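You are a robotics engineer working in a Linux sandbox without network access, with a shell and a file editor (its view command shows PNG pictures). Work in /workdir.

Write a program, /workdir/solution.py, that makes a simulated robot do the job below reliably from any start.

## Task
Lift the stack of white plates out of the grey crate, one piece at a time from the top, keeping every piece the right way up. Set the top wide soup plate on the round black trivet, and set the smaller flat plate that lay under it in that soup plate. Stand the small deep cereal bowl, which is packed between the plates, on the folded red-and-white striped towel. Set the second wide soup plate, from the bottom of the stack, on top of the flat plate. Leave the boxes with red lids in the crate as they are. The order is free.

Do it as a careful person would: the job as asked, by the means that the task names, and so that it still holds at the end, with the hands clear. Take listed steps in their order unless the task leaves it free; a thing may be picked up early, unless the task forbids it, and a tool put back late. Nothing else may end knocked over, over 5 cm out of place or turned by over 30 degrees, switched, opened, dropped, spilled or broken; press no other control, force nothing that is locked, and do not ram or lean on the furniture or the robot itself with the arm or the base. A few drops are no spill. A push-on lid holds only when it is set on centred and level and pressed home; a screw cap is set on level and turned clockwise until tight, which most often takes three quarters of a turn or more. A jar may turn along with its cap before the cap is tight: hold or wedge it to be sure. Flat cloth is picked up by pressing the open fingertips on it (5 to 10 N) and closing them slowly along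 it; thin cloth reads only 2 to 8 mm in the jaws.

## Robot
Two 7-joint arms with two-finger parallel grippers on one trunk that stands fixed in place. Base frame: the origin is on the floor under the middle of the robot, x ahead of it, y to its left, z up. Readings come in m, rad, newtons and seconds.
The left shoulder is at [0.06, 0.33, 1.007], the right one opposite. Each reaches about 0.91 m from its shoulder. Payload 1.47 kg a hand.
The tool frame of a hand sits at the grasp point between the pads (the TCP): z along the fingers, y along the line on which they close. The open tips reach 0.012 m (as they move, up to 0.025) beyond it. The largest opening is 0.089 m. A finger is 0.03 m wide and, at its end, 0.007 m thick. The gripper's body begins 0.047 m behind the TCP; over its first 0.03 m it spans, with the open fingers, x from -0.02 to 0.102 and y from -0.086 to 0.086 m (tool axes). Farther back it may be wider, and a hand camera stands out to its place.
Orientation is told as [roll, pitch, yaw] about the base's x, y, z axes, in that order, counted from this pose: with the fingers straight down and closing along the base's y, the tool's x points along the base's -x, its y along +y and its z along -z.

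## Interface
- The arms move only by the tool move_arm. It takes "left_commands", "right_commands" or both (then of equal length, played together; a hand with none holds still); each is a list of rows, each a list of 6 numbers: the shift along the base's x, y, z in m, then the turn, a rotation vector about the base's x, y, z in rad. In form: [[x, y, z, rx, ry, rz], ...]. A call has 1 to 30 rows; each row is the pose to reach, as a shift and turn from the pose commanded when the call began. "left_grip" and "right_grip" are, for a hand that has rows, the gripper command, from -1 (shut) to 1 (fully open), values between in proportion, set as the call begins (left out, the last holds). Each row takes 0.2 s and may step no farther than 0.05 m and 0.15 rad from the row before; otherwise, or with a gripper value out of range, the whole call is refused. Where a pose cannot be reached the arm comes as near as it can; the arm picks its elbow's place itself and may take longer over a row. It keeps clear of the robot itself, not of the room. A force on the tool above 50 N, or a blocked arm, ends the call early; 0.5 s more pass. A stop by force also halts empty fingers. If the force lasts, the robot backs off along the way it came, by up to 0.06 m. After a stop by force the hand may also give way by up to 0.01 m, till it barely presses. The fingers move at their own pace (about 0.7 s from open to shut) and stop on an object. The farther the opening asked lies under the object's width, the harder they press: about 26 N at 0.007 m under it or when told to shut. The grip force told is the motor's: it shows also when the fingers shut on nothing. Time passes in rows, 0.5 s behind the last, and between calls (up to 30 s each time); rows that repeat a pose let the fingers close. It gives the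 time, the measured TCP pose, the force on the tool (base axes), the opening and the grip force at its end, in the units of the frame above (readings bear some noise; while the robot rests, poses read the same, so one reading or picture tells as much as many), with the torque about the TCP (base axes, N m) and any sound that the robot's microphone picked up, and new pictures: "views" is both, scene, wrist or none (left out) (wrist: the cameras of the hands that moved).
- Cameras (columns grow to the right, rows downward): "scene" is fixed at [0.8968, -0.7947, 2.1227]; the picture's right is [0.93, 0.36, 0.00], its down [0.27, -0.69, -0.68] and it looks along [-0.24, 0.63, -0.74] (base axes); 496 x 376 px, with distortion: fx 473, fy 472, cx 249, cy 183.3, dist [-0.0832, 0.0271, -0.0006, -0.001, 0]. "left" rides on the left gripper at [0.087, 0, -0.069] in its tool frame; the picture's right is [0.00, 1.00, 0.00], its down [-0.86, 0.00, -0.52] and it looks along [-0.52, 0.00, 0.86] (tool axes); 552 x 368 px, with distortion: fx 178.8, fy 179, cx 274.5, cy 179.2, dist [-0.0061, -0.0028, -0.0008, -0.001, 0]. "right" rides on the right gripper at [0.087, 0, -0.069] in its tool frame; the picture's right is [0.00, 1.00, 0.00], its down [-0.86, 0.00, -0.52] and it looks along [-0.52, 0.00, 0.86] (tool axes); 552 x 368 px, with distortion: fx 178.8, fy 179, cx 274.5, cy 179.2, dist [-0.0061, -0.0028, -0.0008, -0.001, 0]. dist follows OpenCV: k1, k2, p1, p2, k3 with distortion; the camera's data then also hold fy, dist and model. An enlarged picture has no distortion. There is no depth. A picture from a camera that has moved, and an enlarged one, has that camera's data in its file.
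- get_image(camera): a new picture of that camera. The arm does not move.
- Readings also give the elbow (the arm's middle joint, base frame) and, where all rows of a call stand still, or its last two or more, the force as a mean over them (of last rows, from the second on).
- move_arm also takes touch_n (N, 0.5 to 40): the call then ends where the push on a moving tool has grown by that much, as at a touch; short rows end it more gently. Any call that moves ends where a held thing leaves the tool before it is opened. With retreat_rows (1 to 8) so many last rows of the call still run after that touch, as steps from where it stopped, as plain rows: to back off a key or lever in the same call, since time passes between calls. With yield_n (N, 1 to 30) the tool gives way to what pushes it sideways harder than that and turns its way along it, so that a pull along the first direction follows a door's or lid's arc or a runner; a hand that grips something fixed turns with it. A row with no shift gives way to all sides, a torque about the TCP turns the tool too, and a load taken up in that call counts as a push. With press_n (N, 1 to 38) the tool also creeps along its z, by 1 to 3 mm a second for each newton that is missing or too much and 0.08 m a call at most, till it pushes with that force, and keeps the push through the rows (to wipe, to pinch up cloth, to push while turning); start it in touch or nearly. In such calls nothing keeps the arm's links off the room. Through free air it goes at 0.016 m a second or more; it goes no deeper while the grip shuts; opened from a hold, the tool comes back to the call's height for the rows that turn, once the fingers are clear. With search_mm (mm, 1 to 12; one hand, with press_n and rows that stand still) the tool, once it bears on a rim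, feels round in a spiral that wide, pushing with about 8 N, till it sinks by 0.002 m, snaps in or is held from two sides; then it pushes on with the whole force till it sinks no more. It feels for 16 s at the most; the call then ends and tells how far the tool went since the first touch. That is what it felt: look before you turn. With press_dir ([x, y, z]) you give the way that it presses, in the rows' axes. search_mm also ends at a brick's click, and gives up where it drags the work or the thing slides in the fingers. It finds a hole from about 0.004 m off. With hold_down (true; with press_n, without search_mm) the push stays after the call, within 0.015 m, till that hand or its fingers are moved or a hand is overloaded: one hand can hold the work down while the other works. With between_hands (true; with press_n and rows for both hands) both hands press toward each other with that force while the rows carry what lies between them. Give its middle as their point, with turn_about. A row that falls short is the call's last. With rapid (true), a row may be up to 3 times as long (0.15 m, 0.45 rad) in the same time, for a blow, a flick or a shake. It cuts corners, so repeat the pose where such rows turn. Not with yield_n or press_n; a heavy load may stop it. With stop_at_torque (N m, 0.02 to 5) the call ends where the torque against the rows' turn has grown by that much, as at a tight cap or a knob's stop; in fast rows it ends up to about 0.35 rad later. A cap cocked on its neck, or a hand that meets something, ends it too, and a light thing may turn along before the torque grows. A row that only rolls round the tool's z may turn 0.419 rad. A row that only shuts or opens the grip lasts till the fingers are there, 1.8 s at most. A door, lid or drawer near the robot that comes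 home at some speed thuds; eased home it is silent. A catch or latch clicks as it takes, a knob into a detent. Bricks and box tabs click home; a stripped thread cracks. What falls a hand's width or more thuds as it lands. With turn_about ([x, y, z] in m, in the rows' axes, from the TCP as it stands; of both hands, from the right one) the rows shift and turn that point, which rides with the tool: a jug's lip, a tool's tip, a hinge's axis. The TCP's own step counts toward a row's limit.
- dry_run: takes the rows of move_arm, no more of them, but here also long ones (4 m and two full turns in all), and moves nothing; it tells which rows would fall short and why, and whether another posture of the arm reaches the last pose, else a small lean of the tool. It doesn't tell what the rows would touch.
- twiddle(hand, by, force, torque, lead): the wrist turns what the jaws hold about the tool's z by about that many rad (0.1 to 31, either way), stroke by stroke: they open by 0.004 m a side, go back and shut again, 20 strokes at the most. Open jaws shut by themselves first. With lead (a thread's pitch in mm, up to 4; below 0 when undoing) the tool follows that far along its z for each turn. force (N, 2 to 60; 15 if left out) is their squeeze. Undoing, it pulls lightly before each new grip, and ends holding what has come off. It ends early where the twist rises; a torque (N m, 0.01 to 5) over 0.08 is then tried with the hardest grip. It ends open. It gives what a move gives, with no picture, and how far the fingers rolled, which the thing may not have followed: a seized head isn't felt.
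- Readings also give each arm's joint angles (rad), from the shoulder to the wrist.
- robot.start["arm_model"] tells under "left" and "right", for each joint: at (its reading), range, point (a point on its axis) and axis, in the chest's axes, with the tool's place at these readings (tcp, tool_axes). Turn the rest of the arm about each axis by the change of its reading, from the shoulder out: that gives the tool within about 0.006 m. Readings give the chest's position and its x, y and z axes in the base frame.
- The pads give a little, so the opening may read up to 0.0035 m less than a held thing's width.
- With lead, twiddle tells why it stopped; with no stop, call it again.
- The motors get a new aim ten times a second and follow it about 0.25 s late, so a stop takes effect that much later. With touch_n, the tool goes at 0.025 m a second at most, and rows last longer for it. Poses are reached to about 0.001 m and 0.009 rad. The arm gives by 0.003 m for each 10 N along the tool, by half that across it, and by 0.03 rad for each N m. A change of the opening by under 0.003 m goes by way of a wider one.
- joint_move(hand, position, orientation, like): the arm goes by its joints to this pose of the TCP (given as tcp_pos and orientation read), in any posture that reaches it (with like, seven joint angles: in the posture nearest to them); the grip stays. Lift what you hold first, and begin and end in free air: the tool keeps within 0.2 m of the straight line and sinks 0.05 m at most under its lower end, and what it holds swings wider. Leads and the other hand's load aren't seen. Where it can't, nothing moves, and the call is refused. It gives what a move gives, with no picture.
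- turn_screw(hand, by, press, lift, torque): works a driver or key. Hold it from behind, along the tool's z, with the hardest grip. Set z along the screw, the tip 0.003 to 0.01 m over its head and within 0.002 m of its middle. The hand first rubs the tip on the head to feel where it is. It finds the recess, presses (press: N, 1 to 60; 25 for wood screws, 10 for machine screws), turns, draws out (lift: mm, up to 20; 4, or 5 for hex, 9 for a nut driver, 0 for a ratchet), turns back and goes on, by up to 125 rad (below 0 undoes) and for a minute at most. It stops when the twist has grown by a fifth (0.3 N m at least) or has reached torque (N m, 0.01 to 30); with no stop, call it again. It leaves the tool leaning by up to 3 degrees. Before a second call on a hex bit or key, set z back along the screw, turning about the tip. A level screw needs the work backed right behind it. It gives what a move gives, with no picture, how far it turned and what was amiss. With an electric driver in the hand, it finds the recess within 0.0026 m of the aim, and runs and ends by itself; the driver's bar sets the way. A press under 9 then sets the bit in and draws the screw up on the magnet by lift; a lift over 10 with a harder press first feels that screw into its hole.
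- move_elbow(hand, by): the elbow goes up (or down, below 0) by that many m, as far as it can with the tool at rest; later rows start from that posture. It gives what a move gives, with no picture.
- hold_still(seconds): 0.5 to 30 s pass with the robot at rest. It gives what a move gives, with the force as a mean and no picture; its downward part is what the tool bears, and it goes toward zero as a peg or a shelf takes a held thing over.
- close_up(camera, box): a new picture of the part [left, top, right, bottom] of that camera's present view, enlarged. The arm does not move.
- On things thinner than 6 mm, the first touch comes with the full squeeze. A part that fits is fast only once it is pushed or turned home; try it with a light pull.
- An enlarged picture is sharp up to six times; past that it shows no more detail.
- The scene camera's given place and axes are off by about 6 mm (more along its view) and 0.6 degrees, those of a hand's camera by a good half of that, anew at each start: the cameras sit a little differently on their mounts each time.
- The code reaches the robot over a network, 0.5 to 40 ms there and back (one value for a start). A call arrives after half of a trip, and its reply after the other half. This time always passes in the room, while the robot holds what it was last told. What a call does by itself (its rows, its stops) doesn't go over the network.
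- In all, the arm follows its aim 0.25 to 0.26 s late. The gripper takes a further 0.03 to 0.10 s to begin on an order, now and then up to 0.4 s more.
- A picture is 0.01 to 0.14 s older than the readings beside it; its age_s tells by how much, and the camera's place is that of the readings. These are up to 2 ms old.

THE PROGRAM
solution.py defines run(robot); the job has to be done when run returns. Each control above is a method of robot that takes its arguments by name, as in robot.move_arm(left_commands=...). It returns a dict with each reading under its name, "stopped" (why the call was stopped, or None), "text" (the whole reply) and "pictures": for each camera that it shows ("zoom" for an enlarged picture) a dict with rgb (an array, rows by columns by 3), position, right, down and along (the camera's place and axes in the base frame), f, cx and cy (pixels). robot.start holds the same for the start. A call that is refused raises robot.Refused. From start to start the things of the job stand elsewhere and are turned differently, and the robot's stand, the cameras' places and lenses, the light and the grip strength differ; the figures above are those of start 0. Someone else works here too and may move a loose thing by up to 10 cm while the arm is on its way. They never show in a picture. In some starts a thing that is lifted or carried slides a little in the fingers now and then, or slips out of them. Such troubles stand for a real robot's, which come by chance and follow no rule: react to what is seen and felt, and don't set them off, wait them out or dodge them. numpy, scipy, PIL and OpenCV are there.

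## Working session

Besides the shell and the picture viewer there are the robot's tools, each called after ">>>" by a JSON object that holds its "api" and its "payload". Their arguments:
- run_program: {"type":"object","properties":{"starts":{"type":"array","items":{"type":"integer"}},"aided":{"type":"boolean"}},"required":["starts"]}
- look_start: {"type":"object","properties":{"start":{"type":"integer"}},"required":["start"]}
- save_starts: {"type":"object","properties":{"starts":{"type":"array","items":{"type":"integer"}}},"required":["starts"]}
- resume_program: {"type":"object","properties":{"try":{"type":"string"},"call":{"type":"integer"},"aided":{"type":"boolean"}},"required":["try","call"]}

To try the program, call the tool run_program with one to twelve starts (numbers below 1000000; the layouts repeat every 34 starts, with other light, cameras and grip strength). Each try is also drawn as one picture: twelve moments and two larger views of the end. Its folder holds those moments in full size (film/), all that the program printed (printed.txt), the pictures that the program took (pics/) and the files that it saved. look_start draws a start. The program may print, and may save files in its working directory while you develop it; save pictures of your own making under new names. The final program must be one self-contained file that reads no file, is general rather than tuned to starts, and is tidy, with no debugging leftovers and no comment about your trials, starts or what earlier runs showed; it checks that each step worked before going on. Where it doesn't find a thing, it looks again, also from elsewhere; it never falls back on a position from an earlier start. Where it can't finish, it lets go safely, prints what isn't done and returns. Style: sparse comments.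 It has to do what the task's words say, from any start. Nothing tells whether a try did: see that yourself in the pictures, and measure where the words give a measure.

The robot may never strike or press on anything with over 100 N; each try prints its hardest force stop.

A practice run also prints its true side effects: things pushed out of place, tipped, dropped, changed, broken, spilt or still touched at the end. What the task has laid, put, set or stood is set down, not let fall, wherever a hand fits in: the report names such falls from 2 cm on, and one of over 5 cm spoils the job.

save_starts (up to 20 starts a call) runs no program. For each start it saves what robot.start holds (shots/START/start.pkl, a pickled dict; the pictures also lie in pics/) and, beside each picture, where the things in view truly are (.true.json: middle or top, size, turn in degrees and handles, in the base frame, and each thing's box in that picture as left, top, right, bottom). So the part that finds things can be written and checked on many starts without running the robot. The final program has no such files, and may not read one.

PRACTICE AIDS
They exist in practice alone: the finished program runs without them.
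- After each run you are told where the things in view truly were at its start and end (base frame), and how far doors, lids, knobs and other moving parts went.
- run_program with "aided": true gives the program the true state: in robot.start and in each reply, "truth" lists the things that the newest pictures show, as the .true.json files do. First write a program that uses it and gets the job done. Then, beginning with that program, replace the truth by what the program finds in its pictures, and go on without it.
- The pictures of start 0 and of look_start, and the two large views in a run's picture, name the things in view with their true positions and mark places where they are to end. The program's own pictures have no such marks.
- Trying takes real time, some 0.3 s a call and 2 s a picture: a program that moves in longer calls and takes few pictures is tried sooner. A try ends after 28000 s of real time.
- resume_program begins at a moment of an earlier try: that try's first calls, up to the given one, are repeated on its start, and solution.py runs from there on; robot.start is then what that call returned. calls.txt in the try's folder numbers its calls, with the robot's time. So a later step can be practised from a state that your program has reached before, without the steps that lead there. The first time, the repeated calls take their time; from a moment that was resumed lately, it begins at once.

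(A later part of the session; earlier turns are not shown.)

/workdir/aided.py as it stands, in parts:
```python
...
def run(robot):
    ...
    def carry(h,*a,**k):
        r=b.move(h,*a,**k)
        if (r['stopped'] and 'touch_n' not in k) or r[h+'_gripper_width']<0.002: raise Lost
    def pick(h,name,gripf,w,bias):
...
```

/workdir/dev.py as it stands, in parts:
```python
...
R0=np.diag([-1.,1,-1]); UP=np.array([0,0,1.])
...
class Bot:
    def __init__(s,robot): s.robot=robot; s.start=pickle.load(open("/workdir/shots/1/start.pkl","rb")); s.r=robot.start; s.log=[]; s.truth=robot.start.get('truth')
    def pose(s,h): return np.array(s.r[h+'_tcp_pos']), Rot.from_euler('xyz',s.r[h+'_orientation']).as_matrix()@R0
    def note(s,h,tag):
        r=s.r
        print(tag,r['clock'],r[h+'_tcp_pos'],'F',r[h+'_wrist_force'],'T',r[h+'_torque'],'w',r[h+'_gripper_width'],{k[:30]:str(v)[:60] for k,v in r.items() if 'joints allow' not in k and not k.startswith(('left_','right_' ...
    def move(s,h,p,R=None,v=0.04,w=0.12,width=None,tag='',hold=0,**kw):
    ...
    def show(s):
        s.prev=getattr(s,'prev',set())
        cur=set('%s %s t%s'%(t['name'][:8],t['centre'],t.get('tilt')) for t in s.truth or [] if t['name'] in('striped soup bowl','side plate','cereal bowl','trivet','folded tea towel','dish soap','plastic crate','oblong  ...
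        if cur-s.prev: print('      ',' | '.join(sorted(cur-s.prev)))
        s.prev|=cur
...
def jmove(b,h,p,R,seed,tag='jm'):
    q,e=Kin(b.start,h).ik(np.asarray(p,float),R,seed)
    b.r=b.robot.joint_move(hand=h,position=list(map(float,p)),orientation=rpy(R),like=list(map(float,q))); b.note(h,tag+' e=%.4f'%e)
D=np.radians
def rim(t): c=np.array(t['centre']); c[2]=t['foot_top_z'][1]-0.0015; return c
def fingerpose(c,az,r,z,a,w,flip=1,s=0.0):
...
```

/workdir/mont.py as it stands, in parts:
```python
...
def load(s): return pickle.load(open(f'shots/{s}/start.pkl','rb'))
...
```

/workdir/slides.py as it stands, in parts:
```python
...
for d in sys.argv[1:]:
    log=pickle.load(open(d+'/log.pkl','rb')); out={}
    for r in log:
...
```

View /workdir/view/a.png

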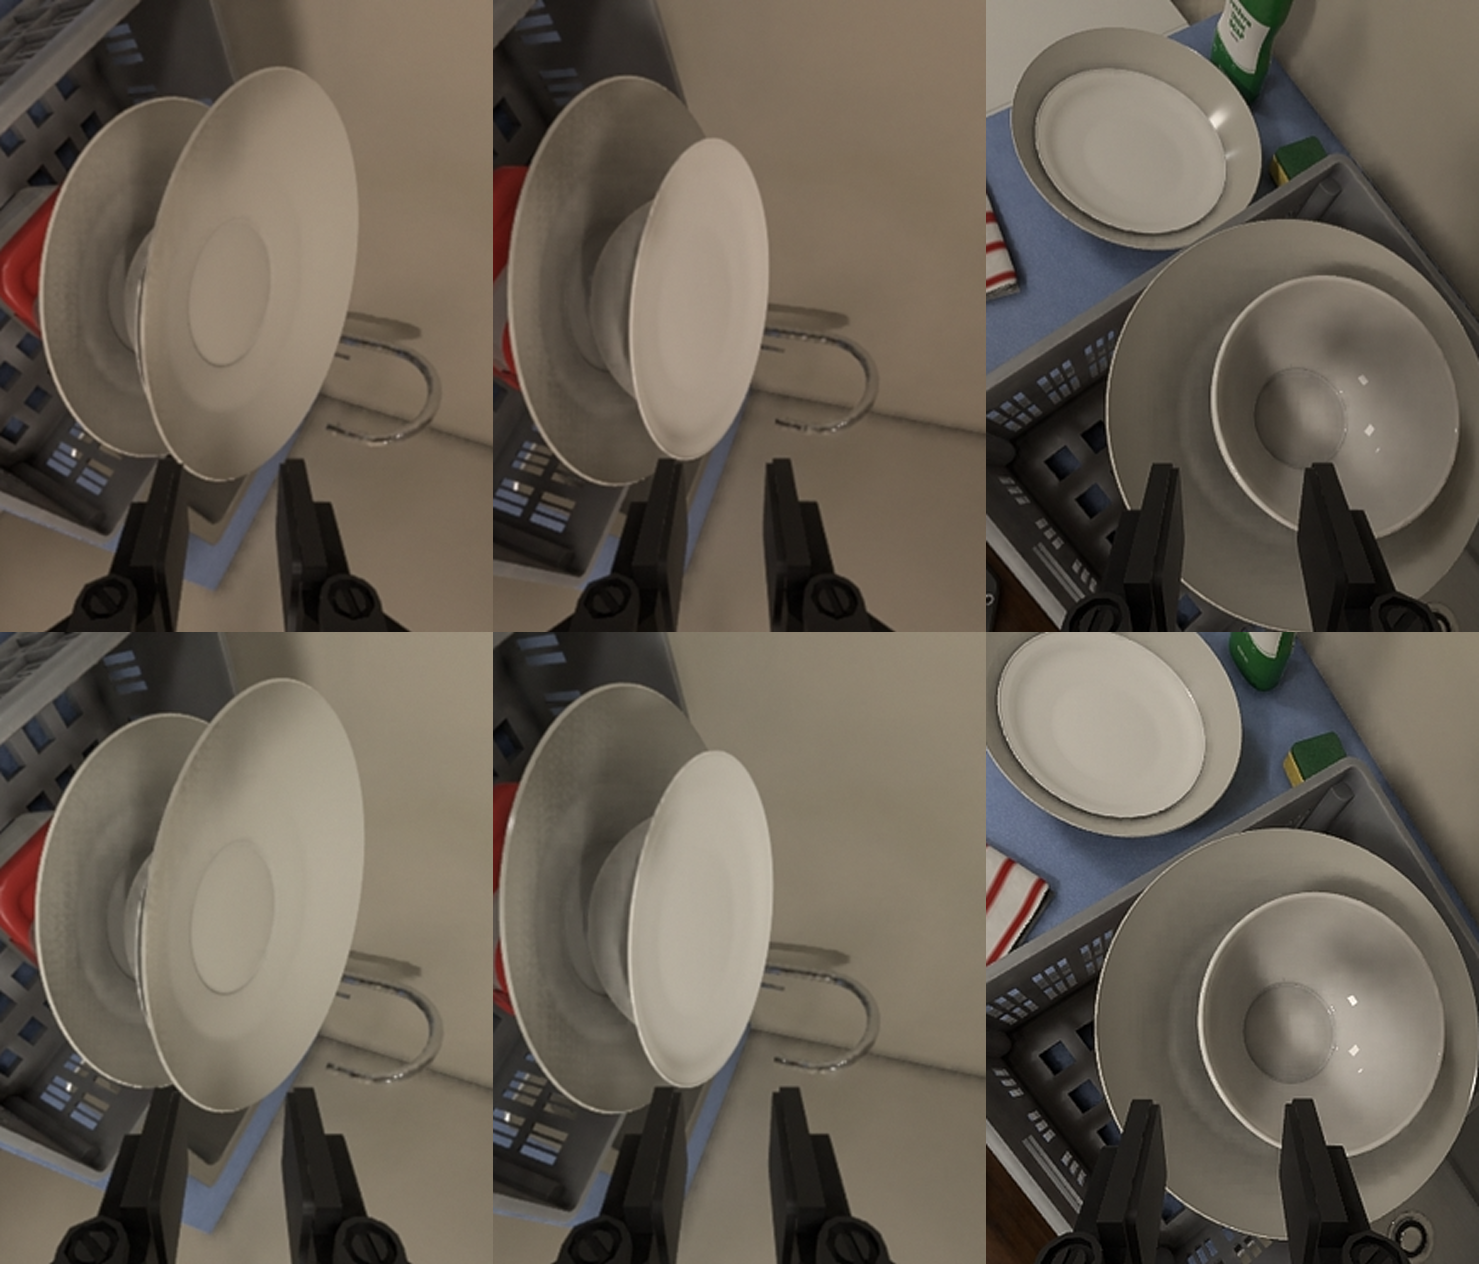

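```bash
cd /workdir && cat > vis.py <<'E'
import cv2
import numpy as np
from scipy.spatial.transform import Rotation

UP = np.array([0.0, 0.0, 1.0])
def turn(v): return Rotation.from_rotvec(v).as_matrix()
def unit(v): return v / np.linalg.norm(v, axis=-1, keepdims=True)

def sample(image, uv):
    flat = uv.reshape(-1, uv.shape[-2], 2).astype(np.float32)
    return cv2.remap(image, flat, None, cv2.INTER_LINEAR).reshape(uv.shape[:-1] + image.shape[2:])

class View:
    def __init__(self, picture):
        self.position = np.array(picture['position'], float)
        self.axes = np.array([picture['right'], picture['down'], picture['along']], float)
        self.focal = np.array([picture['f'], picture.get('fy', picture['f'])], float)
        self.centre = np.array([picture['cx'], picture['cy']], float)
        self.dist = picture.get('dist', (0, 0, 0, 0, 0))
        self.rgb = cv2.GaussianBlur(picture['rgb'].astype(np.float32), (0, 0), 0.8)
        grey = self.rgb.mean(2)
        light = np.log(grey + 0.3 * grey.mean())
        self.slope = np.dstack([cv2.Scharr(light, -1, 1, 0), cv2.Scharr(light, -1, 0, 1)]) / 32

    def project(self, points):
        local = (points - self.position) @ self.axes.T
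        x, y = np.moveaxis(np.clip(local[..., :2] / np.maximum(local[..., 2:], 1e-3), -2, 2), -1, 0)
        k1, k2, p1, p2, k3 = self.dist
        r2 = x * x + y * y
        k = 1 + r2 * (k1 + r2 * (k2 + r2 * k3))
        return self.centre + self.focal * np.stack([x * k + 2 * p1 * x * y + p2 * (r2 + 2 * x * x),
                                                    y * k + p1 * (r2 + 2 * y * y) + 2 * p2 * x * y], -1)

    def trace(self, points, tangents, normal):
        """Pixels of a flat outline (anticlockwise about normal), outward directions, pixels a metre."""
        uv = self.project(points)
        along = unit(self.project(points + 1e-4 * tangents) - uv + 1e-9)
        side = np.sign(((self.position - points) * normal).sum(-1, keepdims=True))
        scale = self.focal[0] / np.maximum((points - self.position) @ self.axes[2], 0.02)
        return uv, side * along[..., ::-1] * (-1, 1), scale

    def edges(self, uv, out, reach, sign):
        """Offset along out of the best edge near each pixel, and how clear it is (0 to 1)."""
        steps = np.arange(-reach, reach + 0.01, 0.5)
        slope = sample(self.slope, uv[:, None] + steps[:, None] * out[:, None])
        across = -(slope * out[:, None]).sum(-1)
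        across = across * sign if sign else abs(across)
        size = np.linalg.norm(slope, axis=-1)
        across[across < 0.9 * size] = 0
        inner = across[:, 1:-1]
        peak = (inner >= across[:, :-2]) & (inner > across[:, 2:])
        best = 1 + np.argmax(peak * np.sqrt(inner) * (1 - 0.6 * (steps[1:-1] / reach) ** 2), 1)
        rows = np.arange(len(uv))
        a, b, c = (across[rows, best + k] for k in (-1, 0, 1))
        offset = steps[best] + 0.25 * np.clip((a - c) / np.minimum(a - 2 * b + c, -1e-9), -1, 1)
        return offset, peak[rows, best - 1] * b * b / (b * b + 0.012 ** 2)

def ring(radius, n=120):
    a = np.arange(n) * 2 * np.pi / n
    return radius * np.c_[np.cos(a), np.sin(a), 0 * a], np.c_[-np.sin(a), np.cos(a), 0 * a]
E
cat > ba.py <<'E'
# bundle adjustment with the true rims: finds the true camera offsets and the rim constants
import pickle,sys,numpy as np,glob
from vis import *
from dev import R0,Rot
from scipy.optimize import least_squares
np.set_printoptions(precision=2,suppress=True,linewidth=200)
RAD={'striped soup bowl':.128,'side plate':.1,'cereal bowl':.075}
def pose(r,h): s=r['state']; return np.array(s[h+'_tcp_pos']),Rot.from_euler('xyz',s[h+'_orientation']).as_matrix()@R0
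def items(run):
    log=pickle.load(open(run+'/log.pkl','rb')); out=[]; tr=None; h=None
    for i,r in enumerate(log):
        tag=r.get('tag',''); k=list(r['pictures'])[0]
        if k!='zoom': h=k; tr=r['truth']
        if not (tag.startswith(('survey','view','pre'))): continue
        ts=[t for t in tr if t['name'] in RAD and t['centre'][2]>1.1]
        if not ts: continue
        t=max(ts,key=lambda t:t['foot_top_z'][1])
        if t.get('tilt',0)>0: continue
        out.append((h,tag,View(r['pictures'][k]),pose(r,h),t))
    return out
def fixed(v,pose,x):
    w=View.__new__(View); w.__dict__.update(v.__dict__); p,R=pose
    w.position=v.position+R@x[:3]; w.axes=v.axes@turn(R@x[3:]).T; return w
if __name__=='__main__':
  res={}
  for run in sorted(glob.glob('runs/012_start*'))+['runs/011_start0','runs/011_start2']:
    it=items(run); names=list(RAD); x=np.zeros(12+6)
    def tr(x,h,v,ps,t):
        k=names.index(t['name']); P,T=ring(RAD[t['name']]-.0015+x[12+k]); c=np.r_[t['centre'][:2],t['foot_top_z'][1]-.0015+x[15+k]]
        uv,out,sc=fixed(v,ps,x[:6] if h=='left' else x[6:12]).trace(P+c,T,UP); return uv+out*sc[:,None]*.0015,out,sc
    for reach in (.008,.005,.003,.003):
        obs=[]
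        for h,tag,v,ps,t in it:
            uv,out,sc=tr(x,h,v,ps,t); o,w=v.edges(uv,out,np.ceil(max(2,reach*np.median(sc))),1); obs.append((uv+o[:,None]*out,out,w))
        def f(x): return np.concatenate([((tr(x,h,v,ps,t)[0]-e)*out).sum(1)*w for (h,tag,v,ps,t),(e,out,w) in zip(it,obs)]+[x/np.r_[[.003]*3,[.006]*3,[.003]*3,[.006]*3,[.002]*6]*.5])
        s=least_squares(f,x,loss='cauchy',f_scale=.5,x_scale=1e-3,max_nfev=8); x=s.x
    print(run[5:],'L',x[:3]*1e3,np.degrees(x[3:6]),'R',x[6:9]*1e3,np.degrees(x[9:12]),'r',x[12:15]*1e3,'z',x[15:]*1e3,'res %.2f'%np.median(abs(s.fun[s.fun!=0])))
    res[run]=x
  pickle.dump(res,open('ba.pkl','wb'))
E
time python ba.py
```

```text
012_start10 L [ 2.21 -0.36  4.11] [ 0.   -0.44  0.14] R [-6.18 -1.4   3.39] [-0.4  -0.16  0.38] r [ 0.23 -0.38  0.2 ] z [-3.19  0.01  0.34] res 0.26
012_start12 L [ 3.59 -0.93 -0.77] [ 0.34 -0.36  0.32] R [-4.63  2.36 -0.29] [-0.39 -0.05 -0.07] r [ 0.38 -0.25  0.31] z [-2.77  0.31 -0.26] res 0.33
012_start13 L [ 2.07 -3.66  1.05] [-0.23  0.07 -0.21] R [-3.24  1.73  2.66] [-0.37  0.19 -0.21] r [0.76 0.28 0.36] z [-1.24  1.56  1.85] res 0.23
012_start3 L [ 7.28 -3.82 -3.28] [0.4  0.04 0.56] R [-1.67 -1.57 -2.08] [-0.09  0.24  0.08] r [-0.24 -0.82 -0.15] z [-3.15  0.2  -0.01] res 0.27
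012_start4 L [ 7.34  1.83 -5.02] [ 0.1  -0.55  0.25] R [-0.23 -3.1  -0.1 ] [-0.01  0.23  0.52] r [-0.1  -0.74  0.07] z [-2.38  0.74  1.2 ] res 0.24
012_start5 L [ 1.5  -1.55 -1.21] [-0.19 -0.06  0.33] R [ 3.66  2.3  -1.39] [-0.09 -0.16  0.58] r [ 0.21 -0.44  0.03] z [-3.82 -0.05 -0.52] res 0.25
012_start6 L [0.96 0.62 2.2 ] [ 0.47 -0.37  0.11] R [ 1.09 -0.43  5.78] [-0.2   0.11  0.43] r [ 0.37 -0.38  0.37] z [-3.35  0.73 -0.16] res 0.21
012_start7 L [-1.16  1.83  4.86] [ 0.2  -0.48  0.3 ] R [0.81 0.62 3.  ] [-0.45 -0.24  0.4 ] r [-0.04 -0.8   0.04] z [-2.99  0.51 -0.03] res 0.20
012_start8 L [ 2.6  -1.83  3.12] [-0.32 -0.55  0.04] R [ 0.74  2.43 -2.74] [-0.06  0.1   0.62] r [ 0.21 -0.71 -0.08] z [-2.09  0.8   0.85] res 0.26
012_start9 L [ 3.97 -0.65 -6.4 ] [-0.13 -0.16 -0.07] R [  6.67   1.95 -11.47] [-0.46 -0.48 -0.08] r [0.8  0.   0.64] z [-2.32  0.    0.1 ] res 0.24
011_start0 L [ 1.02 -1.13 -0.65] [-0.12 -0.23  0.22] R [-3.94  0.08  4.26] [-0.45 -0.17  0.29] r [ 0.17 -0.46  0.19] z [-2.07  0.96  0.77] res 0.23
011_start2 L [-2.76 -2.04  2.25] [-0.26 -0.45  0.1 ] R [-0.04  1.41 -0.71] [-0.64  0.5   0.57] r [ 0.09 -0.71  0.34] z [-2.87  0.2   0.35] res 0.29
real	1m51.867s
user	2m5.358s
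sys	0m1.010s
```

```bash
cd /workdir && cat > fcal.py <<'E'
import pickle,glob,numpy as np
from ba import *
def lines(m,w):
    a,b,c,d,e,f=m; w=w/2
    segs=[((.011,w+a,c),(-.010,w+a,c)),((-b,w+a,.008),(-b,w+a,-.020)),((e,w+d,-.003),(e,w+d,.010)),((e,w+d-.001,f),(e,w+.0035,f))]
    P=[];T=[]
    for s in(1,-1):
        for k,(p,q) in enumerate(segs):
            p,q=np.array(p)*[1,s,1],np.array(q)*[1,s,1]
            P.append(np.linspace(p,q,12 if k<3 else 6)); T.append(np.tile(unit(q-p)*s,(len(P[-1]),1)))
    return np.vstack(P),np.vstack(T)
def tr(v,ps,w,m,x):
    P,T=lines(m,w); p,R=ps; P=p+(P-x)@R.T; uv=v.project(P); t=unit(v.project(P+1e-4*T@R.T)-uv); return uv,t[:,::-1]*(-1,1)
data=[]; B=pickle.load(open('ba.pkl','rb'))
for run in B:
    log=pickle.load(open(run+'/log.pkl','rb')); cs=[r for r in log if r.get('tag')=='cal']
    for r,h,xb in zip(cs,('right','left'),(B[run][6:12],B[run][:6])):
        v=View(r['pictures']['zoom']); ps=pose(r,h)
        data.append((v,ps,r['state'][h+'_gripper_width'],xb[:3]+np.cross(xb[3:],np.array([0,0,.03])-[.087,0,-.069]),run[5:]+h[0]))
m=np.array([0,.015,.012,.007,.015,.012]); X=np.zeros((len(data),3))
for it,reach in enumerate((30,15,8,8,5,4)):
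    obs=[]
    for (v,ps,w,xb,n),x in zip(data,X):
        uv,out=tr(v,ps,.0888,m,x); o,wt=v.edges(uv,out,reach,-1); obs.append((uv+o[:,None]*out,out,wt))
    def f(z):
        X=z[6:].reshape(-1,3)
        return np.concatenate([((tr(v,ps,.0888,z[:6],x)[0]-e)*out).sum(1)*wt for (v,ps,w,xb,n),x,(e,out,wt) in zip(data,X,obs)]+[(X-[d[3] for d in data]).ravel()*100,(z[:6]-[0,.015,.012,.007,.015,.012])*(3e4 if it<2 else 1000)])
    s=least_squares(f,np.r_[m,X.ravel()],loss='soft_l1',f_scale=.5,x_scale=1e-3,max_nfev=6); m=s.x[:6]; X=s.x[6:].reshape(-1,3)
    print(m*1e3,np.median(abs(s.fun)),np.mean([o[2] for o in obs]))
for d,x in zip(data,X): print(d[4],d[2],x*1e3,(x-d[3])*1e3)
print(X.mean(0)*1e3,X.std(0)*1e3,(X-[d[3] for d in data]).std(0)*1e3)
E
time python fcal.py
```

```text
[ 0.26 14.85 11.05  7.75 14.87 10.87] 1.230004750553943 0.945722008694865
[ 0.17 14.92 11.29  7.45 14.92 10.92] 0.4611623365748638 0.9708642228850087
[ 0.04 14.74 11.39  7.27 15.09 10.88] 0.24246824784402762 0.8989347636510561
[ 0.03 14.76 11.46  7.19 15.15 10.8 ] 0.21319693863110717 0.9262354438023751
[ 0.02 14.75 11.49  7.17 15.16 10.82] 0.18284117640609437 0.9285447749239711
[ 0.19 15.05 12.23  7.25 15.15 11.38] 0.16683225404095114 0.9262420605486497
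012_start10r 0.089 [-6.51 -1.81  4.92] [-0.06 -0.52  1.76]
012_start10l 0.0888 [-1.41 -0.35  3.53] [-2.86  0.24  0.08]
012_start12r 0.0885 [-3.08  1.48  0.88] [ 1.63 -1.65  1.24]
012_start12l 0.0889 [-1.56 -2.57 -0.25] [-4.53 -0.58  1.06]
012_start13r 0.0886 [-0.34 -0.48  2.61] [ 2.57 -3.17 -0.34]
012_start13l 0.0886 [ 2.59 -2.04  2.84] [0.4  0.91 1.69]
012_start3r 0.0886 [ 0.11 -1.95 -0.88] [ 1.36 -0.43  0.83]
012_start3l 0.0888 [ 3.99 -5.76 -3.11] [-3.36 -0.41  0.12]
012_start4r 0.0888 [ 0.39 -4.12  3.32] [ 0.23 -0.25  3.08]
012_start4l 0.089 [ 3.17  0.44 -5.72] [-3.21 -0.84  0.14]
012_start5r 0.0887 [4.83 0.03 0.09] [ 1.44 -1.54  1.72]
012_start5l 0.0887 [-2.26 -1.5  -1.51] [-3.65  0.22 -0.2 ]
012_start6r 0.0886 [ 0.42 -1.77  4.09] [-0.86 -1.03 -1.87]
012_start6l 0.0888 [-1.24  1.56  1.25] [-1.56  1.93 -0.38]
012_start7r 0.0887 [0.21 0.39 3.61] [-0.19 -0.4   0.98]
012_start7l 0.0887 [-1.83 -1.31 -0.39] [ 0.16 -2.34 -4.52]
012_start8r 0.0887 [2.12 0.46 0.15] [ 1.2  -1.12  2.74]
012_start8l 0.0888 [-0.25 -0.93  2.42] [-1.9   0.43  0.14]
012_start9r 0.0886 [ 6.01  2.43 -2.83] [ 0.17 -0.43  9.37]
012_start9l 0.0888 [ 4.66  1.61 -5.18] [0.98 1.94 1.46]
011_start0r 0.0887 [-3.71 -0.21  5.85] [ 0.52 -0.63  1.84]
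011_start0l 0.0886 [-0.27 -1.23 -0.25] [-0.89  0.01  0.75]
011_start2r 0.0888 [2.42 2.2  1.53] [1.59 0.55 1.47]
011_start2l 0.0885 [-4.97 -1.38  1.81] [-1.43  0.36  0.25]
[ 0.15 -0.7   0.78] [3.09 1.9  2.93] [1.89 1.14 2.31]
real	0m55.096s
user	0m56.657s
sys	0m0.455s
```

```bash
cd /workdir && cat > fcal2.py <<'E'
import pickle,glob,numpy as np
from ba import *
def lines(m,w):
    a,b,c,d,e,f=m; w=w/2
    segs=[((.010,w+a,c),(-.010,w+a,c)),((-b,w+a,.007),(-b,w+a,-.020)),((e,w+d,-.003),(e,w+d,.009)),((e,w+d-.001,f),(e,w+.0035,f))]
    P=[];T=[]
    for s in(1,-1):
        for k,(p,q) in enumerate(segs):
            p,q=np.array(p)*[1,s,1],np.array(q)*[1,s,1]
            P.append(np.linspace(p,q,12 if k<3 else 6)); T.append(np.tile(unit(q-p)*s,(len(P[-1]),1)))
    return np.vstack(P),np.vstack(T)
def tr(v,ps,w,m,x):
    P,T=lines(m,w); p,R=ps; P=p+P@R.T; v=fixed(v,ps,x); uv=v.project(P); t=unit(v.project(P+1e-4*T@R.T)-uv); return uv,t[:,::-1]*(-1,1)
data=[]; B=pickle.load(open('ba.pkl','rb'))
for run in B:
    log=pickle.load(open(run+'/log.pkl','rb')); cs=[r for r in log if r.get('tag')=='cal']
    for r,h,xb in zip(cs,('right','left'),(B[run][6:12],B[run][:6])):
        data.append((View(r['pictures']['zoom']),pose(r,h),xb,(run,h)))
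m0=np.array([0.0001,.015,.012,.0072,.0151,.0113]); m=m0.copy(); X=np.zeros((len(data),6)); SG=np.r_[[.003]*3,[.005]*3]
for it,reach in enumerate((30,15,8,5,4,4,4)):
    obs=[]
    for (v,ps,xb,n),x in zip(data,X):
        uv,out=tr(v,ps,.0888,m,x); o,wt=v.edges(uv,out,reach,-1); obs.append((uv+o[:,None]*out,out,wt))
    for gn in range(3):
        N=6+6*len(data); H=np.zeros((N,N)); g=np.zeros(N); med=[]
        for i,((v,ps,xb,n),(e,out,wt)) in enumerate(zip(data,obs)):
            z=np.r_[m,X[i]]; f=lambda z:((tr(v,ps,.0888,z[:6],z[6:])[0]-e)*out).sum(1); r=f(z)
            J=np.array([(f(z+1e-5*k)-r)/1e-5 for k in np.eye(12)]).T; w=wt/(1+(r/(reach/8))**2)/(reach/8)**2
            ix=np.r_[0:6,6+6*i:12+6*i]; H[np.ix_(ix,ix)]+=J.T@(J*w[:,None]); g[ix]+=J.T@(w*r); med.append(np.median(abs(r)))
        pr=np.r_[[1e-5 if it<3 else 5e-4]*6,np.tile(SG,len(data))]**-2; z=np.r_[m-m0,X.ravel()]
        d=-np.linalg.solve(H+np.diag(pr),g+pr*z); m=m+d[:6]; X=X+d[6:].reshape(-1,6)
    print(m*1e3,np.mean(med))
for d,x in zip(data,X): print(d[3][0][9:],d[3][1][0],x[:3]*1e3,np.degrees(x[3:]),'  BA',d[2][:3]*1e3,np.degrees(d[2][3:]))
print(X.mean(0)*1e3,X.std(0)*1e3)
pickle.dump({d[3]:x for d,x in zip(data,X)},open('fc.pkl','wb'))
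E
time python fcal2.py
cat > ev.py <<'E'
from ba import *
FC=pickle.load(open('fc.pkl','rb'))
def fit(views,c,n,r,tube=.0015,tiltsd=.02):
    P,T=ring(r-tube); x=np.zeros(5); 
    def tr(v,x):
        R=turn(np.r_[x[3:],0]); uv,out,sc=v.trace(c+x[:3]+P@R.T,T@R.T,R[:,2]); return uv+out*sc[:,None]*tube,out,sc
    for reach in(.008,.005,.003,.002,.002):
        H=np.diag(np.r_[[.02]*3,[tiltsd]*2]**-2); g=H@x; sup=[]
        for v in views:
            uv,out,sc=tr(v,x); px=np.ceil(max(2,reach*np.median(sc))); o,w=v.edges(uv,out,px,1)
            J=np.array([((tr(v,x+1e-5*k)[0]-uv)*out).sum(1)/1e-5 for k in np.eye(5)]).T
            w=w/(1+(o/(px/3))**2)/.8**2; H+=J.T@(J*w[:,None]); g-=J.T@(w*o); sup.append(np.mean(w)*.64)
        x=x-np.linalg.solve(H,g)
    return c+x[:3],turn(np.r_[x[3:],0])[:,2],sup
if __name__=='__main__':
  out={}
  for run in sorted({k[0] for k in FC}):
    for h,tag,v,ps,t in items(run):
        if tag.startswith('survey'): continue
        v=fixed(v,ps,FC[run,h]); c0=np.r_[t['centre'][:2],t['foot_top_z'][1]-.0015]; r=RAD[t['name']]
        c,n,sup=fit([v],c0,UP,r); o=unit((ps[0]-c0)*[1,1,0]); near=c+r*unit(o-(o@n)*n)-(c0+r*o)
        out.setdefault(tag+' %.2f'%c0[2],[]).append(np.r_[(c-c0)@o*1e3,(c-c0)@np.cross(UP,o)*1e3,(c-c0)[2]*1e3,np.degrees(n@o),np.degrees(n@np.cross(UP,o)),near@ps[1]*1e3,sup])
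  for k,a in out.items(): print('%-36s'%k,len(a),np.mean(a,0),'\n',' '*38,np.std(a,0))
E
time python ev.py
```

```text
[ 0.1 15.  12.   7.2 15.1 11.3] 0.7342693622458624
[ 0.1 15.  12.   7.2 15.1 11.3] 0.2066048054202024
[ 0.1  14.99 12.01  7.2  15.09 11.29] 0.17791827088918585
[ 0.24 15.1  12.    7.22 15.25 11.  ] 0.14175351675170075
[ 0.26 15.16 12.04  7.17 15.3  10.95] 0.14001802804294466
[ 0.26 15.17 12.03  7.18 15.29 10.94] 0.1396839695719885
[ 0.27 15.17 12.04  7.17 15.3  10.93] 0.1368529131864036
start10 r [-6.73 -1.95  4.28] [-0.08  0.23 -0.02]   BA [-6.18 -1.4   3.39] [-0.4  -0.16  0.38]
start10 l [-1.41 -0.62  3.16] [-0.05  0.03 -0.11]   BA [ 2.21 -0.36  4.11] [ 0.   -0.44  0.14]
start12 r [-3.1   0.74  0.45] [-0.24  0.07 -0.24]   BA [-4.63  2.36 -0.29] [-0.39 -0.05 -0.07]
start12 l [-1.59 -2.92 -0.64] [ 0.11  0.03 -0.28]   BA [ 3.59 -0.93 -0.77] [ 0.34 -0.36  0.32]
start13 r [-0.17 -0.88  2.34] [-0.04 -0.09 -0.18]   BA [-3.24  1.73  2.66] [-0.37  0.19 -0.21]
start13 l [ 2.5  -2.53  2.4 ] [-0.09  0.09 -0.2 ]   BA [ 2.07 -3.66  1.05] [-0.23  0.07 -0.21]
start3 r [-0.15 -2.   -1.56] [-0.04  0.24  0.01]   BA [-1.67 -1.57 -2.08] [-0.09  0.24  0.08]
start3 l [ 3.75 -5.13 -3.81] [0.23 0.23 0.16]   BA [ 7.28 -3.82 -3.28] [0.4  0.04 0.56]
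start4 r [ 0.3  -3.68  2.8 ] [0.14 0.13 0.14]   BA [-0.23 -3.1  -0.1 ] [-0.01  0.23  0.52]
start4 l [ 3.19  0.31 -6.1 ] [-0.01  0.03 -0.06]   BA [ 7.34  1.83 -5.02] [ 0.1  -0.55  0.25]
start5 r [ 4.74  0.61 -0.41] [0.05 0.1  0.26]   BA [ 3.66  2.3  -1.39] [-0.09 -0.16  0.58]
start5 l [-2.74 -1.99 -2.42] [-0.3   0.41 -0.03]   BA [ 1.5  -1.55 -1.21] [-0.19 -0.06  0.33]
start6 r [ 0.33 -1.67  8.35] [-0.17  0.09  0.15]   BA [ 1.09 -0.43  5.78] [-0.2   0.11  0.43]
start6 l [-1.14  1.91  1.01] [ 0.46 -0.03 -0.15]   BA [0.96 0.62 2.2 ] [ 0.47 -0.37  0.11]
start7 r [0.48 0.23 3.6 ] [-0.22 -0.21  0.08]   BA [0.81 0.62 3.  ] [-0.45 -0.24  0.4 ]
start7 l [-5.31  1.    3.53] [ 0.04 -0.08 -0.03]   BA [-1.16  1.83  4.86] [ 0.2  -0.48  0.3 ]
start8 r [ 2.13  1.09 -0.2 ] [0.07 0.02 0.29]   BA [ 0.74  2.43 -2.74] [-0.06  0.1   0.62]
start8 l [-0.29 -1.79  2.01] [-0.35  0.06 -0.22]   BA [ 2.6  -1.83  3.12] [-0.32 -0.55  0.04]
start9 r [ 6.31  1.73 -8.82] [-0.18 -0.19 -0.23]   BA [  6.67   1.95 -11.47] [-0.46 -0.48 -0.08]
start9 l [ 4.68  1.27 -5.56] [-0.03  0.02 -0.16]   BA [ 3.97 -0.65 -6.4 ] [-0.13 -0.16 -0.07]
start0 r [-3.61 -0.28  5.61] [-0.11 -0.05  0.04]   BA [-3.94  0.08  4.26] [-0.45 -0.17  0.29]
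start0 l [-0.2  -1.54 -0.52] [-0.18 -0.03 -0.04]   BA [ 1.02 -1.13 -0.65] [-0.12 -0.23  0.22]
start2 r [2.1  2.21 0.76] [-0.29  0.27  0.21]   BA [-0.04  1.41 -0.71] [-0.64  0.5   0.57]
start2 l [-4.85 -1.63  1.58] [-0.12 -0.07 -0.05]   BA [-2.76 -2.04  2.25] [-0.26 -0.45  0.1 ]
[-0.03 -0.73  0.49 -1.    0.93 -0.48] [3.27 1.85 3.8  3.12 2.5  2.84]
view striped soup bowl 1.21          12 [ 0.9   0.6  -1.89 -0.11  0.02 -0.6  -1.86  0.22  0.82] 
                                        [0.35 1.58 0.93 0.08 0.1  1.58 0.83 0.59 0.02]
view striped soup bowl_zoom 1.21     12 [ 0.29  0.68 -1.72 -0.08 -0.02 -0.67 -1.42  0.65  0.83] 
                                        [0.36 1.53 0.77 0.06 0.09 1.53 0.78 0.44 0.02]
pre striped soup bowl 1.21           12 [ 0.77  0.83 -1.96 -0.12 -0.03 -0.83 -1.83  0.34  0.72] 
                                        [0.37 1.39 0.89 0.08 0.09 1.39 0.82 0.45 0.02]
view side plate 1.18                 11 [-1.01  1.52  0.3   0.06  0.01 -1.52  0.57  0.86  0.91] 
                                        [0.41 1.17 0.84 0.09 0.19 1.17 0.73 0.55 0.01]
view side plate_zoom 1.18            11 [-1.57  1.59  0.25  0.05 -0.01 -1.59  0.76  1.38  0.9 ] 
                                        [0.29 1.25 0.77 0.06 0.13 1.26 0.75 0.36 0.01]
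pre side plate 1.18                  11 [-1.25  1.86  0.53 -0.22  0.04 -1.85  1.34  0.8   0.78] 
                                        [0.32 1.23 0.71 0.05 0.1  1.23 0.74 0.35 0.01]
view cereal bowl 1.16                12 [ 0.17 -2.62  0.24 -0.17 -0.35  2.24 -1.41  0.54  0.86] 
                                        [1.07 0.87 1.37 0.17 0.27 1.09 0.95 1.33 0.03]
view cereal bowl_zoom 1.16           12 [-0.41 -2.25 -0.54 -0.02 -0.45  1.61 -0.98  1.47  0.88] 
                                        [1.07 0.85 1.45 0.22 0.27 1.02 0.97 1.4  0.03]
pre cereal bowl 1.16                 12 [ 0.35 -2.19 -0.85  0.26 -0.53  1.18 -0.92  2.19  0.78] 
                                        [1.23 1.04 1.37 0.25 0.53 1.1  0.87 1.48 0.06]
view striped soup bowl 1.14          12 [ 0.76  0.54 -1.86 -0.05  0.   -0.54 -1.87  0.38  0.88] 
                                        [0.37 1.46 0.86 0.1  0.1  1.45 0.83 0.45 0.02]
view striped soup bowl_zoom 1.14     12 [ 0.1   0.64 -1.85 -0.02 -0.04 -0.64 -1.55  0.95  0.87] 
                                        [0.32 1.5  0.75 0.08 0.1  1.5  0.77 0.37 0.02]
pre striped soup bowl 1.14           12 [ 0.53  0.91 -2.32 -0.13 -0.01 -0.91 -1.97  0.73  0.77] 
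                                        [0.43 1.31 0.92 0.08 0.1  1.31 0.98 0.37 0.01]
real	0m6.702s
user	0m6.549s
sys	0m0.352s

real	0m6.856s
user	0m6.664s
sys	0m0.392s
```

```bash
cd /workdir && cat > ev2.py <<'E'
from ev import *
out={}
NM={'top':'striped soup bowl','last':'striped soup bowl','flat':'side plate','bowl':'cereal bowl'}
for run in sorted({k[0] for k in FC}):
    log=pickle.load(open(run+'/log.pkl','rb'))
    for r in log:
        tag=r.get('tag','')
        if tag.split(' ')[0] not in('mid','over','hover'): continue
        n=tag.split(' ')[1]; h='right' if n=='bowl' else 'left'; ps=pose(r,h)
        t=max([t for t in r['truth'] if t['name']==NM[n]],key=lambda t:t['centre'][2])
        if t['tilt']>2 or r['state'][h+'_gripper_width']>(.0045 if h=='left' else .02): continue
        v=fixed(View(r['pictures'][h]),ps,FC[run,h]); rad=RAD[NM[n]]
        c0=np.array(t['centre'])+UP*{'top':.0205,'last':.0205,'flat':.009,'bowl':.0325}[n]
        c,nn,sup=fit([v],c0,UP,rad,tiltsd=.05); p,R=ps; o=p-c; o=unit(o-(o@nn)*nn)
        out.setdefault(n,[]).append(np.r_[(c-c0)*1e3,R.T@(c+(rad-.0015)*o-p)*1e3,np.degrees(np.arcsin(R.T@nn)),sup])
for k,a in out.items(): print('%-6s'%k,len(a),np.mean(a,0),'\n',' '*8,np.std(a,0))
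E
python ev2.py; python - <<'E'
import json,glob,numpy as np
for s in range(34):
    T={}
    for f in glob.glob(f'/workdir/shots/{s}/pics/*.true.json'):
        j=json.load(open(f)); j=j if isinstance(j,list) else j.get('things',j)
        for t in j: T[t['name']]=t
    if 'trivet' not in T or 'plastic crate' not in T: print(s,'?',list(T)); continue
    c=np.array(T['plastic crate']['centre'][:2]); t=np.array(T['trivet']['centre'][:2]); b=c+[.31,.36]
    bd=lambda p,c,h: np.linalg.norm(np.maximum(abs(p-c)-h,0))
    w=np.array(T['folded tea towel']['centre'][:2]) if 'folded tea towel' in T else np.zeros(2)
    print(s,c,t,'crate %.3f bottle %.3f'%(bd(t,c,[.2,.15])-.128,bd(t,b,[0,.014])-.025-.128),'towel',w,'%.3f %.3f'%(np.linalg.norm(w-t)-.203,bd(w,c,[.2,.15])-.075))
E
```

```text
top    29 [  1.27  -0.62   0.15 -66.26  20.3   -3.1    0.17  54.54 -35.44   0.39] 
          [  2.06   1.51   1.94 100.03  32.84   9.22   1.01   0.64   0.65   0.23]
bowl   24 [  0.1    2.15  -0.86   4.14  -0.61  -5.6   36.23  13.19 -50.47   0.58] 
          [0.59 1.62 1.23 1.71 0.52 1.38 9.4  0.84 8.81 0.05]
last   19 [ -0.55  -0.65   0.2    0.03  -1.67  -7.67  -0.04  54.48 -35.51   0.61] 
          [1.07 1.35 0.87 0.13 0.8  1.62 0.6  0.13 0.13 0.05]
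flat   12 [ -1.25  -1.1    0.9   -0.03   1.52   2.07  -0.36  67.42 -22.57   0.59] 
          [5.95 1.83 1.31 0.09 1.23 6.86 0.52 0.58 0.59 0.05]
0 ? ['striped soup bowl', 'trivet', 'side plate', 'cereal bowl', 'folded tea towel']
1 ? ['striped soup bowl', 'trivet', 'side plate', 'cereal bowl', 'folded tea towel']
2 ? ['striped soup bowl', 'trivet', 'side plate', 'cereal bowl', 'folded tea towel']
3 ? ['striped soup bowl', 'trivet', 'side plate', 'cereal bowl', 'folded tea towel']
4 ? ['striped soup bowl', 'trivet', 'side plate', 'cereal bowl', 'folded tea towel']
5 ? ['striped soup bowl', 'trivet', 'side plate', 'cereal bowl', 'folded tea towel']
6 ? ['striped soup bowl', 'trivet', 'side plate', 'cereal bowl', 'folded tea towel']
7 ? ['striped soup bowl', 'trivet', 'side plate', 'cereal bowl', 'folded tea towel']
8 ? ['striped soup bowl', 'trivet', 'side plate', 'cereal bowl', 'folded tea towel']
9 ? ['striped soup bowl', 'trivet', 'side plate', 'cereal bowl', 'folded tea towel']
10 ? ['striped soup bowl', 'trivet', 'side plate', 'cereal bowl', 'folded tea towel']
11 ? ['striped soup bowl', 'trivet', 'side plate', 'cereal bowl', 'folded tea towel']
12 ? ['striped soup bowl', 'trivet', 'side plate', 'cereal bowl', 'folded tea towel']
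13 ? ['striped soup bowl', 'trivet', 'side plate', 'cereal bowl', 'folded tea towel']
14 ? ['striped soup bowl', 'trivet', 'side plate', 'cereal bowl', 'folded tea towel']
15 ? ['striped soup bowl', 'trivet', 'side plate', 'cereal bowl', 'folded tea towel']
16 ? ['striped soup bowl', 'trivet', 'side plate', 'cereal bowl', 'folded tea towel']
17 ? ['striped soup bowl', 'trivet', 'side plate', 'cereal bowl', 'folded tea towel']
18 ? ['striped soup bowl', 'trivet', 'side plate', 'cereal bowl', 'folded tea towel']
19 ? ['striped soup bowl', 'trivet', 'side plate', 'cereal bowl', 'folded tea towel']
20 ? ['striped soup bowl', 'trivet', 'side plate', 'cereal bowl', 'folded tea towel']
21 ? ['striped soup bowl', 'trivet', 'side plate', 'cereal bowl', 'folded tea towel']
22 ? ['striped soup bowl', 'trivet', 'side plate', 'cereal bowl', 'folded tea towel']
23 ? ['striped soup bowl', 'trivet', 'side plate', 'cereal bowl', 'folded tea towel']
24 ? ['striped soup bowl', 'trivet', 'side plate', 'cereal bowl', 'folded tea towel']
25 ? ['striped soup bowl', 'trivet', 'side plate', 'cereal bowl', 'folded tea towel']
26 ? ['striped soup bowl', 'trivet', 'side plate', 'cereal bowl', 'folded tea towel']
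27 ? ['striped soup bowl', 'trivet', 'side plate', 'cereal bowl', 'folded tea towel']
28 ? ['striped soup bowl', 'trivet', 'side plate', 'cereal bowl', 'folded tea towel']
29 ? ['striped soup bowl', 'trivet', 'side plate', 'cereal bowl', 'folded tea towel']
30 ? ['striped soup bowl', 'trivet', 'side plate', 'cereal bowl', 'folded tea towel']
31 ? ['striped soup bowl', 'trivet', 'side plate', 'cereal bowl', 'folded tea towel']
32 ? ['striped soup bowl', 'trivet', 'side plate', 'cereal bowl', 'folded tea towel']
33 ? ['striped soup bowl', 'trivet', 'side plate', 'cereal bowl', 'folded tea towel']
```

```bash
cd /workdir && python - <<'E'
import json,glob,numpy as np
o=[]
for s in range(34):
    T={}
    for f in glob.glob(f'/workdir/shots/{s}/pics/*.true.json'):
        j=json.load(open(f)); j=j if isinstance(j,list) else j.get('things',j)
        for t in j: T[t['name']]=t
    c=np.array(T['cereal bowl']['centre'][:2]); t=np.array(T['trivet']['centre'][:2]); b=c+[.31,.36]
    bd=lambda p,c,h: np.linalg.norm(np.maximum(abs(p-c)-h,0))
    w=np.array(T['folded tea towel']['centre'][:2])
    o.append('%2d %.2f,%.2f t%.2f,%.2f c%3d b%3d w%3d,%3d'%(s,*c,*t,1e3*(bd(t,c,[.2,.15])-.128),1e3*(bd(t,b,[0,.014])-.025-.128),1e3*(np.linalg.norm(w-t)-.203),1e3*(bd(w,c,[.2,.15])-.075)))
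for i in range(17): print(o[i],' | ',o[i+17])
import pickle
log=pickle.load(open('runs/012_start9/log.pkl','rb'))
print([t for t in log[4]['truth'] if t['name'] in('dish soap','plastic crate','trivet','folded tea towel')], {t['name'] for r in log for t in r['truth']})
E
```

```text
 0 0.75,-0.13 t0.86,0.15 c  0 b 56 w 56,145  |  17 0.75,-0.08 t0.86,0.20 c  4 b 56 w 42, 75
 1 0.70,-0.08 t0.84,0.25 c 55 b 21 w 78,127  |  18 0.75,-0.13 t0.86,0.15 c  1 b 55 w 59,136
 2 0.80,-0.18 t0.89,0.15 c 53 b 67 w 22,104  |  19 0.75,-0.08 t0.83,0.22 c 24 b 80 w 25, 40
 3 0.75,-0.13 t0.89,0.24 c 89 b 22 w 46,108  |  20 0.75,-0.18 t0.87,0.13 c 35 b 35 w 71, 76
 4 0.75,-0.13 t0.87,0.18 c 27 b 42 w 48,136  |  21 0.80,-0.13 t0.89,0.22 c 69 b 64 w 31,151
 5 0.75,-0.13 t0.84,0.23 c 76 b 69 w 38,141  |  22 0.75,-0.13 t0.81,0.23 c 79 b 98 w  9,129
 6 0.80,-0.13 t0.89,0.16 c 15 b 70 w 35, 83  |  23 0.70,-0.08 t0.83,0.23 c 28 b 28 w 28,138
 7 0.80,-0.13 t0.89,0.21 c 57 b 64 w 51, 51  |  24 0.75,-0.13 t0.85,0.22 c 67 b 58 w 31,105
 8 0.70,-0.13 t0.80,0.16 c 10 b 65 w 42, 46  |  25 0.75,-0.13 t0.88,0.18 c 34 b 30 w 58, 56
 9 0.75,-0.13 t0.92,0.23 c 84 b -7 w101, 82  |  26 0.70,-0.13 t0.81,0.25 c 98 b 42 w 66, 86
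10 0.70,-0.18 t0.82,0.17 c 75 b 32 w 77, 75  |  27 0.80,-0.08 t0.90,0.23 c 36 b 58 w 37, 32
11 0.75,-0.18 t0.85,0.18 c 80 b 56 w 57, 75  |  28 0.75,-0.08 t0.86,0.25 c 48 b 50 w 52,165
12 0.80,-0.08 t0.93,0.29 c 89 b 26 w 49,116  |  29 0.70,-0.08 t0.80,0.22 c 22 b 60 w 52,140
13 0.70,-0.08 t0.82,0.28 c 83 b 34 w 38,154  |  30 0.75,-0.18 t0.87,0.09 c -5 b 47 w 57,124
14 0.80,-0.08 t0.90,0.23 c 32 b 62 w 47,123  |  31 0.70,-0.18 t0.81,0.19 c 90 b 43 w 62, 55
15 0.75,-0.08 t0.82,0.25 c 51 b 83 w 25,109  |  32 0.80,-0.18 t0.90,0.15 c 54 b 54 w 35,104
16 0.75,-0.18 t0.86,0.19 c 92 b 49 w 23,139  |  33 0.75,-0.18 t0.85,0.20 c105 b 58 w 48, 68
[{'name': 'trivet', 'centre': [0.915, 0.233, 0.919], 'size': [0.18, 0.18, 0.018], 'yaw': -170.0, 'tilt': 0, 'foot_top_z': [0.91, 0.928]}, {'name': 'folded tea towel', 'centre': [0.616, 0.177, 0.918], 'size': [0.158, 0.164, 0.017], 'yaw': 62.0, 'tilt': 0, 'foot_top_z': [0.91, 0.927]}] {'dish cloth', 'second sink unit drawer', 'trivet', 'folded tea towel', 'square box lid', 'striped soup bowl', 'oblong box lid', 'sponge', 'dish soap', 'side plate', 'soup box', 'food box', 'top sink unit drawer', 'plastic crate', 'cereal bowl'}
```

```bash
cd /workdir && python - <<'E'
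import pickle,numpy as np
np.set_printoptions(precision=2,suppress=True,linewidth=200)
for run in ('13','12'):
  log=pickle.load(open('runs/012_start%s/log.pkl'%run,'rb'))
  for r in log:
    t=r.get('tag','')
    if t.split(' ')[0] in('lift','mid','over','hover','down','after') and 'bowl'!=t[-4:] or t.startswith('lift st'):
        s=r['state']; print('%-12s'%t[:12],np.array(s['left_tcp_pos']),np.array(s['left_joint angles']),np.array(s['left_elbow']),[ (k,v[:80]) for k,v in s.items() if 'reach' in k])
    if t=='after flat': break
m=pickle.load(open('shots/1/start.pkl','rb'))['arm_model']['left']
for k in m: print(k,np.round(np.array(m[k]),3).tolist())
E
grep -n "plan" runs/012_start13/trace.txt | head -5
```

```text
lift striped [ 0.61 -0.01  1.26] [ 0.02 -0.    0.54  1.7   0.02  0.48  1.55] [0.1 0.3 1.3] []
mid top      [0.68 0.2  1.26] [-0.14 -0.06  0.34  1.75  0.06  0.48  1.52] [0.09 0.32 1.3 ] []
over top     [0.71 0.29 1.26] [-0.21 -0.    0.27  1.69  0.02  0.49  1.54] [0.11 0.33 1.3 ] []
hover top    [0.71 0.29 1.08] [-0.17  0.08  0.23  2.1  -0.07  0.    1.62] [0.14 0.33 1.29] []
down top     [0.7  0.29 1.01] [ 0.05  0.2  -0.01  2.2  -0.11 -0.22  1.67] [0.17 0.32 1.29] []
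after top    [0.62 0.3  1.17] [ 0.43 -0.29 -0.36  2.2  -0.26  0.27  1.75] [0.03 0.36 1.3 ] []
lift side pl [ 0.61 -0.02  1.23] [ 0.76 -0.   -0.19  1.93 -0.01  0.04  1.58] [0.1 0.3 1.3] []
mid flat     [0.69 0.2  1.23] [ 0.54 -0.05 -0.33  1.97 -0.04  0.05  1.59] [0.1  0.32 1.3 ] []
over flat    [0.72 0.29 1.23] [ 0.47  0.01 -0.4   1.92  0.12  0.04  1.45] [0.12 0.33 1.3 ] []
hover flat   [0.72 0.29 1.09] [-0.78  0.34  1.13  2.03  0.93 -0.45  0.5 ] [0.18 0.38 1.28] []
down flat    [0.72 0.29 1.03] [-0.5   0.43  0.89  1.72  1.78 -0.4  -0.36] [0.21 0.37 1.26] []
after flat   [0.66 0.29 1.17] [-0.84  0.7   1.71  1.44  1.8  -1.05 -0.78] [0.22 0.43 1.23] []
lift striped [ 0.7  -0.02  1.26] [ 0.29  0.32  0.27  1.29 -0.16  0.57  1.66] [0.19 0.28 1.27] []
mid top      [0.78 0.2  1.26] [ 0.07  0.31  0.14  1.3  -0.05  0.57  1.57] [0.2  0.31 1.27] []
over top     [0.81 0.29 1.26] [-0.02  0.41  0.08  1.14 -0.01  0.63  1.55] [0.23 0.33 1.25] []
hover top    [0.81 0.3  1.08] [-0.02  0.42  0.07  1.64  0.02  0.13  1.51] [0.23 0.33 1.25] []
down top     [0.81 0.29 1.01] [ 0.    0.51  0.05  1.73  0.04 -0.06  1.51] [0.25 0.33 1.24] []
after top    [0.73 0.3  1.17] [-0.01  0.09  0.06  1.82  0.05  0.29  1.51] [0.14 0.33 1.3 ] []
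lift side pl [ 0.71 -0.03  1.23] [ 0.33  0.3   0.19  1.54 -0.24  0.13  1.75] [0.19 0.28 1.27] []
mid flat     [0.79 0.2  1.23] [-0.02  0.31  0.23  1.54 -0.1   0.13  1.61] [0.2  0.32 1.27] []
over flat    [0.83 0.3  1.23] [-0.08  0.39  0.15  1.4  -0.08  0.19  1.59] [0.22 0.34 1.26] []
hover flat   [0.82 0.3  1.09] [-0.05  0.48  0.1   1.69 -0.07 -0.19  1.58] [0.24 0.33 1.24] []
down flat    [0.83 0.3  1.03] [-0.02  0.55  0.07  1.62 -0.06 -0.01  1.58] [0.26 0.33 1.23] []
after flat   [0.77 0.3  1.17] [-0.02  0.21  0.07  1.67  0.03  0.32  1.52] [0.17 0.33 1.29] []
at [0.546, -0.11, 0.11, 0.915, 0.018, 2.335, -2.473]
range [[-3.054, 3.054], [-2.025, 2.059], [-3.054, 3.054], [-0.052, 3.159], [-3.054, 3.054], [-1.658, 3.107], [-3.054, 3.054]]
point [[0.06, 0.33, 0.0], [0.06, 0.33, 0.0], [0.032, 0.347, 0.291], [0.074, 0.315, 0.297], [0.225, 0.194, 0.59], [0.225, 0.194, 0.59], [0.284, 0.147, 0.493]]
axis [[0.0, 0.0, -1.0], [0.52, 0.854, 0.0], [0.094, -0.057, -0.994], [0.609, 0.793, 0.012], [-0.566, 0.446, -0.693], [0.619, 0.785, -0.001], [-0.001, 0.001, 1.0]]
23:plan [0.121 3.072 0.459 0.032]
26:plan [0.121 3.072 0.459 0.032]
29:plan [0.121 3.072 0.459 0.032]
32:plan [0.121 3.072 0.459 0.032]
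50:plan [0.209 3.072 0.44  0.021]Traceback (most recent call last):
    return bound(*args, **kwds)
numpy._core._exceptions._UFuncOutputCastingError: Cannot cast ufunc 'multiply' output from dtype('float64') to dtype('bool') with casting rule 'same_kind'

During handling of the above exception, another exception occurred:

Traceback (most recent call last):
  File "<stdin>", line 11, in <module>
numpy._core._exceptions._UFuncOutputCastingError: Cannot cast ufunc 'multiply' output from dtype('float64') to dtype('bool') with casting rule 'same_kind'
```

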